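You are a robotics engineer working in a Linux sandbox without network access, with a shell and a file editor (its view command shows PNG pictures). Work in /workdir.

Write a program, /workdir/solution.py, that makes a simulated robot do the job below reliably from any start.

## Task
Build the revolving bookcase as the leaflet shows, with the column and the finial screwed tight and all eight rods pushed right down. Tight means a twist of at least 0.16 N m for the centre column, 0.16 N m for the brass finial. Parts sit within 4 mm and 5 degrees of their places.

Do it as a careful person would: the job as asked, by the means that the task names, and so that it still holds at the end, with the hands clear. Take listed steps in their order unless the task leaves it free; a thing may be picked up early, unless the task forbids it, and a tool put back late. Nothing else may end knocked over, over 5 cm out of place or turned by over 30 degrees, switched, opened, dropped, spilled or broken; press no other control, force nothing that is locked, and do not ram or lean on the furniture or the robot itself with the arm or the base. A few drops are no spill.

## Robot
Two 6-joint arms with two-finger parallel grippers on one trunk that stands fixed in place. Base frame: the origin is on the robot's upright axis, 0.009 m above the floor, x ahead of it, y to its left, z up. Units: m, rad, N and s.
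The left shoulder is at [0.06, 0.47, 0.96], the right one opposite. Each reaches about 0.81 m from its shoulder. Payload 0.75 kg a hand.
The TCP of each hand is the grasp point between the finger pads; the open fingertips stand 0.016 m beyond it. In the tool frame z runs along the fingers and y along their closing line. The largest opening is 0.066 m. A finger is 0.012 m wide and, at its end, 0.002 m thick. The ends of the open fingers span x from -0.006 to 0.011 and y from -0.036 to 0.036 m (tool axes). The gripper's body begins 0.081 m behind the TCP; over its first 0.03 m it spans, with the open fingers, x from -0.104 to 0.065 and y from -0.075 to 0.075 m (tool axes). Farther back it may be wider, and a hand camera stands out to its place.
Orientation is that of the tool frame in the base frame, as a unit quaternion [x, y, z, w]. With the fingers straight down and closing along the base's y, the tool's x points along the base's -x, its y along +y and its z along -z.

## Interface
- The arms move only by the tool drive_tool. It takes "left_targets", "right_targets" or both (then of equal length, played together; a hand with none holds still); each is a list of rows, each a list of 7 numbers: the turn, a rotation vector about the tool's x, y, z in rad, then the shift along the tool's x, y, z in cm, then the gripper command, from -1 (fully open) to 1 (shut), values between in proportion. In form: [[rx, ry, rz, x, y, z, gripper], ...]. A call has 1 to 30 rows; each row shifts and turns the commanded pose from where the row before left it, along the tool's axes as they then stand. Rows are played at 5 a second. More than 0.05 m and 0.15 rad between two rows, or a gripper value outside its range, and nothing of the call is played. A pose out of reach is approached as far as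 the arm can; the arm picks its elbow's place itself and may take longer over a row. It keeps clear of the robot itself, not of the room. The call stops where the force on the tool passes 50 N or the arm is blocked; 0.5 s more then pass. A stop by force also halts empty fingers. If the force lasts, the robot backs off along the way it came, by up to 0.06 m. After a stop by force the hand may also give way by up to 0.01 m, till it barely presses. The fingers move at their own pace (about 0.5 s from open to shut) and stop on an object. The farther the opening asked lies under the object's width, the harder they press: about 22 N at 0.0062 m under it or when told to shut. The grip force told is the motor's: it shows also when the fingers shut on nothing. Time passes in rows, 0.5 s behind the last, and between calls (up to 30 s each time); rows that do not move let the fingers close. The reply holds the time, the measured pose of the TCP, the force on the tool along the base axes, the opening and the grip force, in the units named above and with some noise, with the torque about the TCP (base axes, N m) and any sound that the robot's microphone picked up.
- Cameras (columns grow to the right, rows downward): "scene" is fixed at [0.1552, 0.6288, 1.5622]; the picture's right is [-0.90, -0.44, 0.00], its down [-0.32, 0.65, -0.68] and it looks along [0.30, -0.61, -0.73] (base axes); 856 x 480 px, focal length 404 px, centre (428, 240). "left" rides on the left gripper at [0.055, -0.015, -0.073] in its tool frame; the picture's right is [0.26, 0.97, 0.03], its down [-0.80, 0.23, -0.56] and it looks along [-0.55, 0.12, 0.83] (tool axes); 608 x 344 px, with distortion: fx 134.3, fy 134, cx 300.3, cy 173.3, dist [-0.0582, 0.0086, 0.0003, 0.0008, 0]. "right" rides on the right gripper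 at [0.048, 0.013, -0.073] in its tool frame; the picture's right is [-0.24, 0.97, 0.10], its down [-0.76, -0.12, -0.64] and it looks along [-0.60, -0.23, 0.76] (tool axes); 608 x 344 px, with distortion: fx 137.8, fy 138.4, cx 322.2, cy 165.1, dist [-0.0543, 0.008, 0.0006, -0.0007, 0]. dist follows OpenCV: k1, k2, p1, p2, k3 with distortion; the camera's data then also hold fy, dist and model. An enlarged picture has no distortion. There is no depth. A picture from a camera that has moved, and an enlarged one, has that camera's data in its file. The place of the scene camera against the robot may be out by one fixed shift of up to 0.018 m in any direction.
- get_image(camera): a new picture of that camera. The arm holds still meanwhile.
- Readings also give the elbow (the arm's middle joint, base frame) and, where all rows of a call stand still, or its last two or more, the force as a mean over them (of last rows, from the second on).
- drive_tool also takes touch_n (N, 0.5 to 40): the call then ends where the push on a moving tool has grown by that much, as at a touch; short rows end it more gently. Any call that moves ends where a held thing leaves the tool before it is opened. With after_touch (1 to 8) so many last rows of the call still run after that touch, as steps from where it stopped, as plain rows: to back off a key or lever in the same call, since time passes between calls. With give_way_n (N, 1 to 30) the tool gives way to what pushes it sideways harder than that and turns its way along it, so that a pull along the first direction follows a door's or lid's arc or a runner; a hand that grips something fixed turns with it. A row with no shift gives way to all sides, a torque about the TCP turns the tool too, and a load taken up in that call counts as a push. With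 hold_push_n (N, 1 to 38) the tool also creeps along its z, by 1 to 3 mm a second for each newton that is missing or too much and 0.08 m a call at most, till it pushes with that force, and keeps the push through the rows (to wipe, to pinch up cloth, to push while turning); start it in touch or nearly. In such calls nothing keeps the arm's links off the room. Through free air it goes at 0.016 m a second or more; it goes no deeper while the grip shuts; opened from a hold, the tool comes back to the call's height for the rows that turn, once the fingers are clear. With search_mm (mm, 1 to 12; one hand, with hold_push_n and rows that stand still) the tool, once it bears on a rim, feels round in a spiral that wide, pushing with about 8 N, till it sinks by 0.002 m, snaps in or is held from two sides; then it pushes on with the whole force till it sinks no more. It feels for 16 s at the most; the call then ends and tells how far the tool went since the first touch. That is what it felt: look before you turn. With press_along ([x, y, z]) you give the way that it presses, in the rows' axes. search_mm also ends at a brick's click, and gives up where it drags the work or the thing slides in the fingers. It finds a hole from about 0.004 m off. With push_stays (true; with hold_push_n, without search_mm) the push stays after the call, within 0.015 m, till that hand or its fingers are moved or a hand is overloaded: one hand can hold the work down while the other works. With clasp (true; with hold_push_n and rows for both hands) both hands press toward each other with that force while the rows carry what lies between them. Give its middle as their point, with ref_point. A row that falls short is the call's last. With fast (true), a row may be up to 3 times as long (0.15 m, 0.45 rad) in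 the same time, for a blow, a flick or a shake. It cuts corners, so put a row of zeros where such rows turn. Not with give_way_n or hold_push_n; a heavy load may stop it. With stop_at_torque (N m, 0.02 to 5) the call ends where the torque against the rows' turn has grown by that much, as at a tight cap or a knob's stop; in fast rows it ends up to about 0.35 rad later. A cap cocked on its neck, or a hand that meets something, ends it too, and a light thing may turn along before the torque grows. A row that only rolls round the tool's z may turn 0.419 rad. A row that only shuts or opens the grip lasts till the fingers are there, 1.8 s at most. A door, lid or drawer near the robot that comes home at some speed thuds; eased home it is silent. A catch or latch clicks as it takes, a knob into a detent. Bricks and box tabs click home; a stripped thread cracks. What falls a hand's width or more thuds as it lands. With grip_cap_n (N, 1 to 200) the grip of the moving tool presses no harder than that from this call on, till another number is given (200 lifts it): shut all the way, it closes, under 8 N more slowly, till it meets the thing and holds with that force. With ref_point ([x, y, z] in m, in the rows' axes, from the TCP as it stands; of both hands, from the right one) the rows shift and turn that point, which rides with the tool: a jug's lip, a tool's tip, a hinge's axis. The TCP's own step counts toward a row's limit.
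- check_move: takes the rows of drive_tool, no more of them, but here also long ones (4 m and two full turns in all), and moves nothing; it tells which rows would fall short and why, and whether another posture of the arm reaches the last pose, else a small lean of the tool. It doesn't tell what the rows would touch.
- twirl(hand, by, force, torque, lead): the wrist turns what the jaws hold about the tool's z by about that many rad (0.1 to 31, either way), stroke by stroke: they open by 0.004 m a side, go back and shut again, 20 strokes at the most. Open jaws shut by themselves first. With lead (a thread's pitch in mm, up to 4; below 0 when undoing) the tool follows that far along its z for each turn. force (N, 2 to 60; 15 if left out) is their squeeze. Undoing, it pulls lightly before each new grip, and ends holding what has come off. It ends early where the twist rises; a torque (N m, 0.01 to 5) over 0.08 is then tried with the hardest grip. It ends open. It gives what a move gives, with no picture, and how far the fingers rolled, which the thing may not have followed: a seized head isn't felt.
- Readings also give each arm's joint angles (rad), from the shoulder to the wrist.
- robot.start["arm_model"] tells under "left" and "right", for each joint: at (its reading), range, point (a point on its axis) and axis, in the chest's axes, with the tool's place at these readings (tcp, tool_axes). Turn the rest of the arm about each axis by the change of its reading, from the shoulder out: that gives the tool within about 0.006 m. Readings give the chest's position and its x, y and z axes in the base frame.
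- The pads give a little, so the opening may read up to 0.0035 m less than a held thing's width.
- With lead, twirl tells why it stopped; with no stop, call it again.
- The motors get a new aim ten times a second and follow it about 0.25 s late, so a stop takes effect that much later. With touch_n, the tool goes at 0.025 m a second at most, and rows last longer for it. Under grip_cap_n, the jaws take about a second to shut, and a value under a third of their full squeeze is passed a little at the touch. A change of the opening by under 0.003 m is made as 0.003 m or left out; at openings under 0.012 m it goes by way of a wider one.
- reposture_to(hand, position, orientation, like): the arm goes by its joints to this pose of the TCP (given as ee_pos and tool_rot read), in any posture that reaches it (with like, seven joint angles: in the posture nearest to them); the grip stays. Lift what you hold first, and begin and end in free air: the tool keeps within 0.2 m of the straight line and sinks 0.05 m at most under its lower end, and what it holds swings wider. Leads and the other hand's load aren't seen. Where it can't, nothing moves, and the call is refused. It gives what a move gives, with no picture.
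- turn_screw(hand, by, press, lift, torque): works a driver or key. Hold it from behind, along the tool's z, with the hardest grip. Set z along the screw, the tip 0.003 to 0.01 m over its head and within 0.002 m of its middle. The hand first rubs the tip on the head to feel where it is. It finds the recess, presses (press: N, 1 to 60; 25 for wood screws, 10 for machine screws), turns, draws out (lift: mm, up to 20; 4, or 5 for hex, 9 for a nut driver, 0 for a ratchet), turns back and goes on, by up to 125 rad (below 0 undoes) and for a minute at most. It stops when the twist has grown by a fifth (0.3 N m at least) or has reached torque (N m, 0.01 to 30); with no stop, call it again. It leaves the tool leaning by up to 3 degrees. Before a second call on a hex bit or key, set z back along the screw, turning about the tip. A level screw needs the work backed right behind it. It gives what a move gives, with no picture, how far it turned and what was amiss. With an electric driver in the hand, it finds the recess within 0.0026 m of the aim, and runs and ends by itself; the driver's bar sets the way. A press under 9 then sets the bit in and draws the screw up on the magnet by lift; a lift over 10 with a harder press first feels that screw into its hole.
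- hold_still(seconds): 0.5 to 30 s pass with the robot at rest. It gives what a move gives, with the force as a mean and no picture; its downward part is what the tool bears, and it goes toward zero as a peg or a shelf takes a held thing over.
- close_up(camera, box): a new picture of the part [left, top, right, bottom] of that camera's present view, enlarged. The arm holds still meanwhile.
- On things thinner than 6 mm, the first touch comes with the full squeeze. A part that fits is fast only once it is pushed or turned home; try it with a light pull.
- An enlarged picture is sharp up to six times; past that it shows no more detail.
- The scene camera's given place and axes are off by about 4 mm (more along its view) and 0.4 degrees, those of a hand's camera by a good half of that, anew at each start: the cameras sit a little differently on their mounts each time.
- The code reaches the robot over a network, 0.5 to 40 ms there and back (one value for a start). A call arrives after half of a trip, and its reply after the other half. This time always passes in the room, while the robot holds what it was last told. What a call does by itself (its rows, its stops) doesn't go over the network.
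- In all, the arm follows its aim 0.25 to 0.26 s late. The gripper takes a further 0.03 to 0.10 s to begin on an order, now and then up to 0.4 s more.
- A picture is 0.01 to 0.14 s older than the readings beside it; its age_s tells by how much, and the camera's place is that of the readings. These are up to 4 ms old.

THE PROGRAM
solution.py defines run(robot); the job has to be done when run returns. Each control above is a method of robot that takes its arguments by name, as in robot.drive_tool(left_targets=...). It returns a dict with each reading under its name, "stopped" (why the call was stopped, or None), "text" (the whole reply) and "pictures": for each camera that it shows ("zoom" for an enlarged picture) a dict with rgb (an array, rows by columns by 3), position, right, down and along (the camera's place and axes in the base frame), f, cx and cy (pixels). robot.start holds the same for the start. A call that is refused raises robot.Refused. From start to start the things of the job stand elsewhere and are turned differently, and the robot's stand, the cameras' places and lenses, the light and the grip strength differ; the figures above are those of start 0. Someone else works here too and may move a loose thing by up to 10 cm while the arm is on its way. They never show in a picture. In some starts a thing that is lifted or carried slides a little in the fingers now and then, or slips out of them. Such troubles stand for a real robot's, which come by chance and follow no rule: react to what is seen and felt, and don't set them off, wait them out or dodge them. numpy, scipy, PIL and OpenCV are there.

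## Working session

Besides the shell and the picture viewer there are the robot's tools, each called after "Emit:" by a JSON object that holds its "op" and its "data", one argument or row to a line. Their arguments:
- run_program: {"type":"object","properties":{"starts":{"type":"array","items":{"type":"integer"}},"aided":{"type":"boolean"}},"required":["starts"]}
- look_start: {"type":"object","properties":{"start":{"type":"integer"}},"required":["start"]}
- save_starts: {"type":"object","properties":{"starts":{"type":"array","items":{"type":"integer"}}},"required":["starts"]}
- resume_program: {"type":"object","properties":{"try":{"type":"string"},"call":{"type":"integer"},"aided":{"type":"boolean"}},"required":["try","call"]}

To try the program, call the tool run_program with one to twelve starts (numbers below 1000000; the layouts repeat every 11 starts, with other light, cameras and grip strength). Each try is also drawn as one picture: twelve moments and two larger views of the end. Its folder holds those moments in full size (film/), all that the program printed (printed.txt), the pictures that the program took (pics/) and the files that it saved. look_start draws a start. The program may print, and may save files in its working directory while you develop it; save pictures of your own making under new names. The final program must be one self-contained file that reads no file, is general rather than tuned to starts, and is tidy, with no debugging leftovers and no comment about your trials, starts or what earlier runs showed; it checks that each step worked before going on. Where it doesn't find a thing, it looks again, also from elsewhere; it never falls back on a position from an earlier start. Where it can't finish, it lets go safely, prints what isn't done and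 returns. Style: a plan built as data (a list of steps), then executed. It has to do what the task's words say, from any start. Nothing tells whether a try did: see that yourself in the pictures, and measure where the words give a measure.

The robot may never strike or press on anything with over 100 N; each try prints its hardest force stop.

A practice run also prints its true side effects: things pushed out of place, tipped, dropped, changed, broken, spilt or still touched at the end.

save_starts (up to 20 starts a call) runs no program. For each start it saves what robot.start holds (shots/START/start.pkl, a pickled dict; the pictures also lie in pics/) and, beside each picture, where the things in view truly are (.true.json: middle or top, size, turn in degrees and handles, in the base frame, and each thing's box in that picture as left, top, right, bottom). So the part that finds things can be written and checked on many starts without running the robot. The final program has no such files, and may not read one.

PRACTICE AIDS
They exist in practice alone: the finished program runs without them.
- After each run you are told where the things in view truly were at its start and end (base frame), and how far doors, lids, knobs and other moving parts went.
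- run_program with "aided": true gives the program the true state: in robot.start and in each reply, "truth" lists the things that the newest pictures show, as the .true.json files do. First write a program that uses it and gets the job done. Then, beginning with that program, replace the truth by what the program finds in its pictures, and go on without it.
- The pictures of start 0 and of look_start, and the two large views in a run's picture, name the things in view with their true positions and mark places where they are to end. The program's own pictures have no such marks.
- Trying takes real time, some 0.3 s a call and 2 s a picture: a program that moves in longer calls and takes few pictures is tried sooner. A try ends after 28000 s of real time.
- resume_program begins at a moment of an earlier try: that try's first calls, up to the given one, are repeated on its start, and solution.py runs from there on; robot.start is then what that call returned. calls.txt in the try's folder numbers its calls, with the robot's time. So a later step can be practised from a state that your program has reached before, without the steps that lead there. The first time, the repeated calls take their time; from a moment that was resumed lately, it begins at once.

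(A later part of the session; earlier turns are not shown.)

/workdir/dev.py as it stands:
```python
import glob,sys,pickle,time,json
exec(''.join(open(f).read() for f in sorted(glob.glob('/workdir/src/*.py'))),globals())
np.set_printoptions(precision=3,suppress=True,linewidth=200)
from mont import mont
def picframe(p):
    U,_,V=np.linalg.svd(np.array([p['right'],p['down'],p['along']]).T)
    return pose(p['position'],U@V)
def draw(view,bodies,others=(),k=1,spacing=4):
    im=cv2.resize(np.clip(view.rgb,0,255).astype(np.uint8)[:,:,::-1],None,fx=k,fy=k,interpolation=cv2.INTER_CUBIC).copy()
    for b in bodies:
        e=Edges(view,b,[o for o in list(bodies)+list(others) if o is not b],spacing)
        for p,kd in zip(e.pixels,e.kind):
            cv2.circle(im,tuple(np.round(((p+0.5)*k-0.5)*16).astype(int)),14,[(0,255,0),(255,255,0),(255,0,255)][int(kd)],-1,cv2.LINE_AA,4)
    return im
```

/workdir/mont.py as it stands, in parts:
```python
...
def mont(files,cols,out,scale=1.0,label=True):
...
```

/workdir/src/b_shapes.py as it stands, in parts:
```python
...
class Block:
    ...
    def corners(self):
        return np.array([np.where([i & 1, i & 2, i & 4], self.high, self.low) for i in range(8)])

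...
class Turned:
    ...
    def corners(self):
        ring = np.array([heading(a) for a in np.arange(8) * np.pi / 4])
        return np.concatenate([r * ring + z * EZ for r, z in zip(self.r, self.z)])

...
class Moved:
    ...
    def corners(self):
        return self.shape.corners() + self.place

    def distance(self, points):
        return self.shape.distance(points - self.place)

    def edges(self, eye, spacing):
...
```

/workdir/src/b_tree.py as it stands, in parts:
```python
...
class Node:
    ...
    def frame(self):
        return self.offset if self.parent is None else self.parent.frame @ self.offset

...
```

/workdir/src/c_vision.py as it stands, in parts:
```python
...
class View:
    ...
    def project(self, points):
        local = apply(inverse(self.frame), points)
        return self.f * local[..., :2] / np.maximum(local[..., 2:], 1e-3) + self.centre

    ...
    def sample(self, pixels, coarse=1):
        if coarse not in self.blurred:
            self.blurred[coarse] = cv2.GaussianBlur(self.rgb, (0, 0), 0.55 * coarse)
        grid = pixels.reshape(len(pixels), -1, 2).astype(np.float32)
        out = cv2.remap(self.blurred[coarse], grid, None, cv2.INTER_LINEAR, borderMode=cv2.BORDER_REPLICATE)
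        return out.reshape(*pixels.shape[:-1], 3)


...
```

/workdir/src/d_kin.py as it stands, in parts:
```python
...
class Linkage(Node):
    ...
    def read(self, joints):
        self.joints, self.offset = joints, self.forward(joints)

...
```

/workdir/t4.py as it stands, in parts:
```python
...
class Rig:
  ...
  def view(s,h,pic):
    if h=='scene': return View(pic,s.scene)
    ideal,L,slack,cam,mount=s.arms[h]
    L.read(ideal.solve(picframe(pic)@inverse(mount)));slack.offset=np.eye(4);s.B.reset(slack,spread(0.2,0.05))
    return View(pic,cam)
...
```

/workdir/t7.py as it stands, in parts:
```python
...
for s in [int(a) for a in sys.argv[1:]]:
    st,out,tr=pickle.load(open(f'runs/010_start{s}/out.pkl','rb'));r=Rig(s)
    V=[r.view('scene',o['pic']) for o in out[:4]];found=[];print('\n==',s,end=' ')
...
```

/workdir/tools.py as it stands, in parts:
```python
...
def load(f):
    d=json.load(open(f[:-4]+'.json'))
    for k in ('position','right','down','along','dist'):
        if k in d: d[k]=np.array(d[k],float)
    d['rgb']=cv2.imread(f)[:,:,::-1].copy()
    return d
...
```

View /workdir/v/a.png

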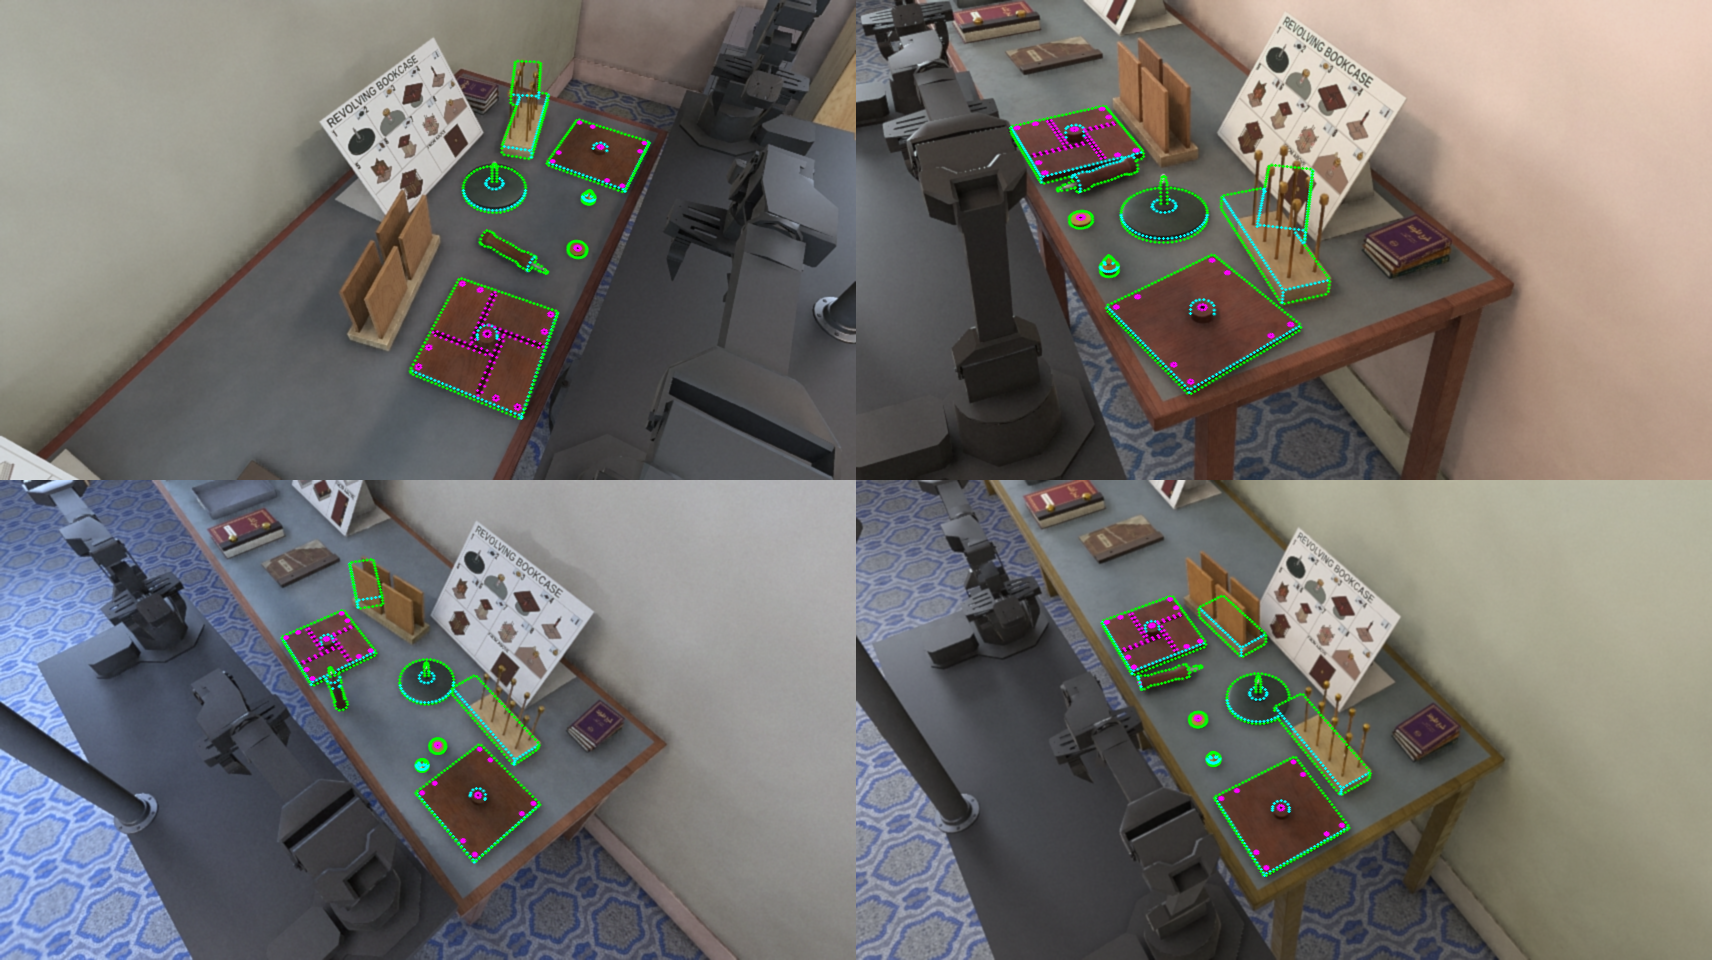

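```bash
cd /workdir && python3 - <<'E'
s=open('src/b_shapes.py').read()
if 'self.shape.distance' not in s:
    s=s.replace('''        return self.shape.corners() + self.place
''','''        return self.shape.corners() + self.place

    def distance(self, points):
        return self.shape.distance(points - self.place)
''')
open('src/b_shapes.py','w').write(s)
E
time python3 t7.py 0 1 2 3 4 5 7 8 10
```

```text
== 0 shelf 0.94/0.47 (0.42/0.41); top 0.85/0.82 (0.38/0.46); full rack 0.76/0.61 (0.31/0.40); full stand 0.82/0.42 (0.31/0.32); foot 0.91/0.78 (0.21/0.46); column 0.93/0.75 (0.65/0.57); ring 0.95/0.93 (0.00/0.41); finial 0.73/0.90 (0.56/0.56); 
== 1 shelf 0.89/0.54 (0.46/0.58); top 0.90/0.65 (0.24/0.33); full rack 0.80/0.49 (0.21/0.36); full stand 0.84/0.54 (0.34/0.40); foot 0.90/0.73 (0.26/0.54); column 0.85/0.61 (0.45/0.70); ring 0.98/0.80 (0.28/0.41); finial 0.87/0.73 (0.24/0.44); 
== 2 shelf 0.93/0.50 (0.56/0.41); top 0.91/0.72 (0.21/0.27); full rack 0.87/0.56; full stand 0.65/0.35 (0.50/0.32); foot 0.83/0.79 (0.32/0.45); column 0.90/0.73 (0.41/0.56); ring 0.84/0.72 (0.00/0.20); finial 0.80/0.65 (0.00/0.31); 
== 3 shelf 0.88/0.47 (0.50/0.72); top 0.98/0.71; full rack 0.80/0.76 (0.18/0.29); full stand 0.80/0.85 (0.35/0.38); foot 0.86/0.70 (0.22/0.60); column 0.78/0.71 (0.60/0.61); ring 0.93/0.95 (0.30/0.42); finial 0.90/0.86 (0.32/0.54); 
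== 4 shelf 0.94/0.50 (0.58/0.36); top 0.91/0.67 (0.11/0.27); full rack 0.82/0.46; full stand 0.81/0.55 (0.61/0.40); foot 0.87/0.71 (0.35/0.46); column 0.85/0.74 (0.80/0.64); ring 0.93/0.93 (0.00/0.42); finial 0.78/0.67 (0.54/0.50); 
== 5 shelf 0.96/0.58 (0.48/0.46); top 0.94/0.75 (0.28/0.34); full rack 0.77/0.73 (0.16/0.35); full stand 0.55/0.40 (0.40/0.40); foot 0.89/0.76 (0.22/0.43); column 0.90/0.85 (0.61/0.60); ring 0.90/0.94 (0.33/0.38); finial 0.80/0.87 (0.00/0.47); 
== 7 shelf 0.88/0.56 (0.36/0.56); top 0.75/0.60 (0.22/0.29); full rack 0.70/0.62 (0.33/0.27); full stand 0.87/0.79 (0.53/0.31); foot 0.93/0.77 (0.31/0.54); column 0.86/0.89 (0.74/0.66); ring 0.79/0.75 (0.22/0.32); finial 0.75/0.88 (0.47/0.50); 
== 8 shelf 0.88/0.83 (0.50/0.55); top 0.81/0.56 (0.28/0.37); full rack 0.84/0.63 (0.34/0.36); full stand 0.75/0.76 (0.55/0.52); foot 0.85/0.75 (0.12/0.28); column 0.95/0.70 (0.69/0.66); ring 0.88/0.90 (0.00/0.46); finial 0.79/0.83 (0.14/0.46); 
== 10 shelf 0.98/0.59 (0.51/0.53); top 0.95/0.84; full rack 0.73/0.54 (0.12/0.32); full stand 0.86/0.44 (0.56/0.39); foot 0.90/0.69 (0.19/0.46); column 0.92/0.88 (0.70/0.68); ring 0.91/0.93 (0.35/0.41); finial 0.84/0.85 (0.38/0.48); 
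real	4m52.364s
user	5m8.195s
sys	0m8.207s
```

View /workdir/v/a.png

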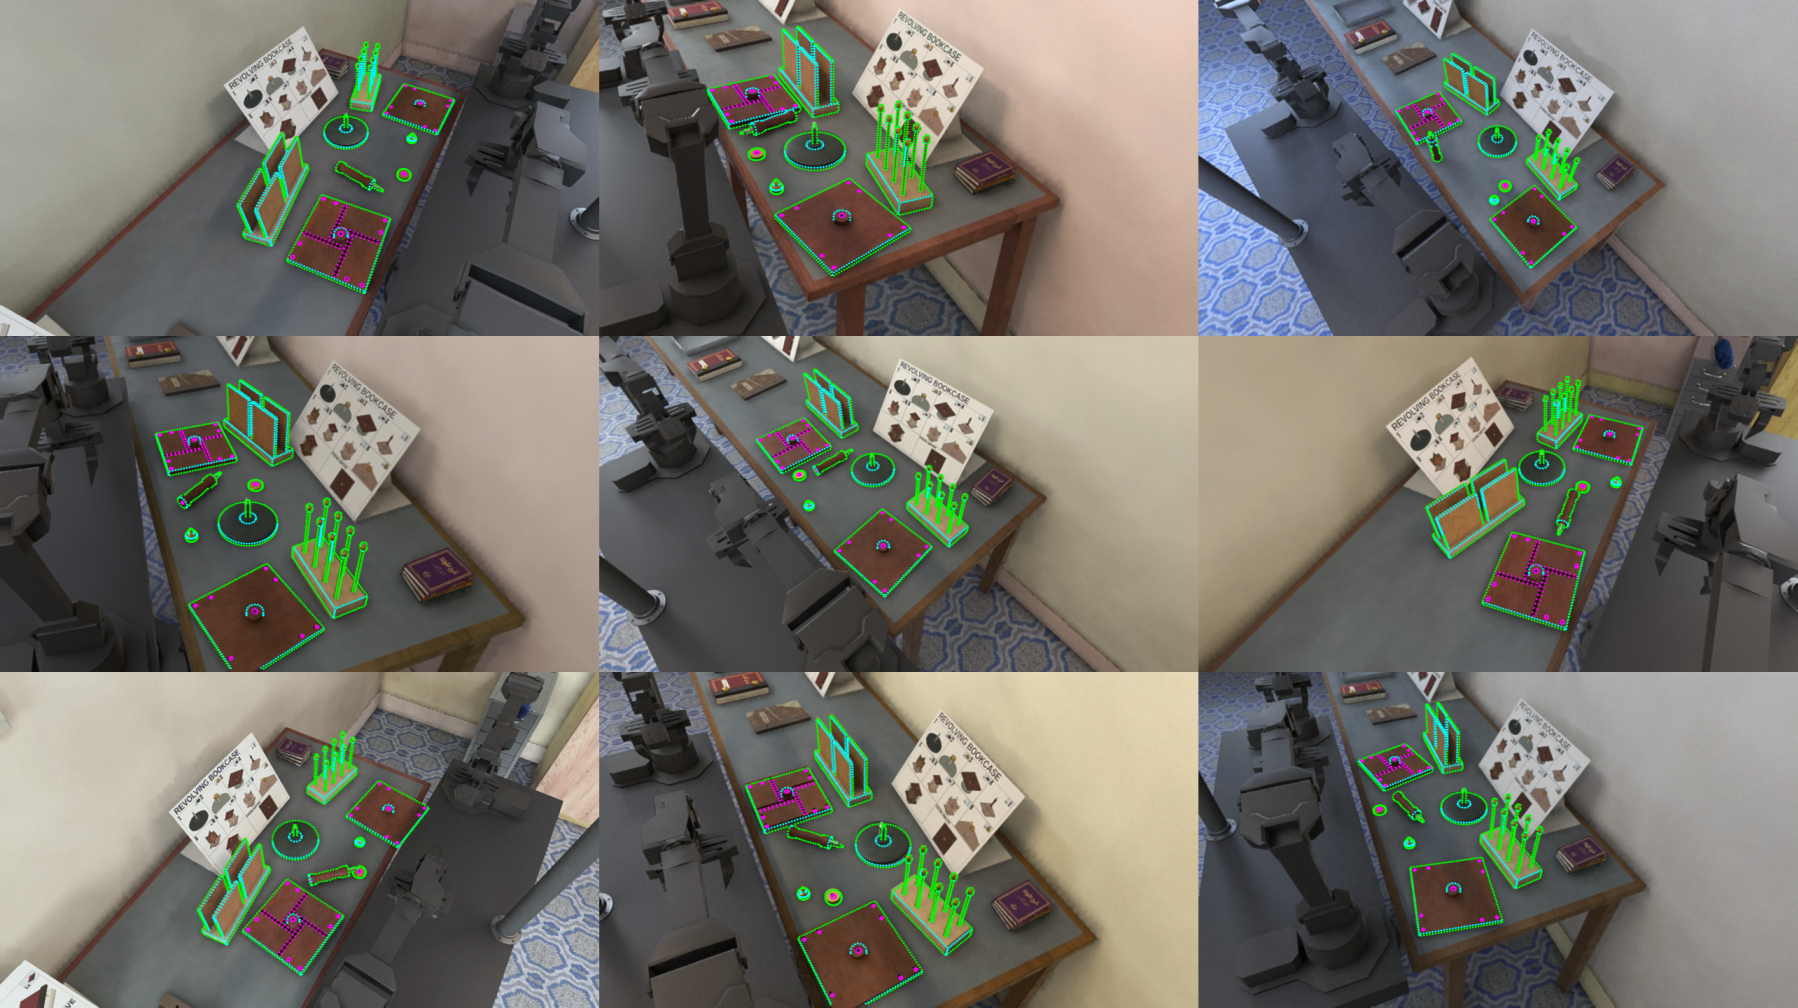

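```bash
cd /workdir; cat > t6.py <<'E'
from t4 import *
ims=[]
for s,k in ((17,0),(3,0),(10,0),(7,0)):
    st,out,tr=pickle.load(open(f'runs/010_start{s}/out.pkl','rb'));r=Rig(s);v=r.view(out[k]['h'],out[k]['pic'])
    x,y=np.meshgrid(np.arange(60,260,0.8),np.arange(-700,700,3.));P=np.stack([x,y,x*0+830],-1)
    im=(255*(np.clip(v.sample(v.project(P*MM)),0,255)/255)**0.6).astype(np.uint8)[:,:,::-1].copy()
    for a in range(80,260,40): cv2.putText(im,str(a),(int((a-60)/0.8)-10,12),0,0.4,(0,0,255),1);im[::10,int((a-60)/0.8)]=(0,255,255)
    print(v.frame[:3,3]);ims.append(im)
mont(ims,4,'v/a.png')
E
python3 t6.py
```

```text
[-0.27  -1.335  2.061]
[ 0.223 -0.953  1.603]
[ 0.142 -0.933  1.573]
[0.044 0.709 1.979]
```

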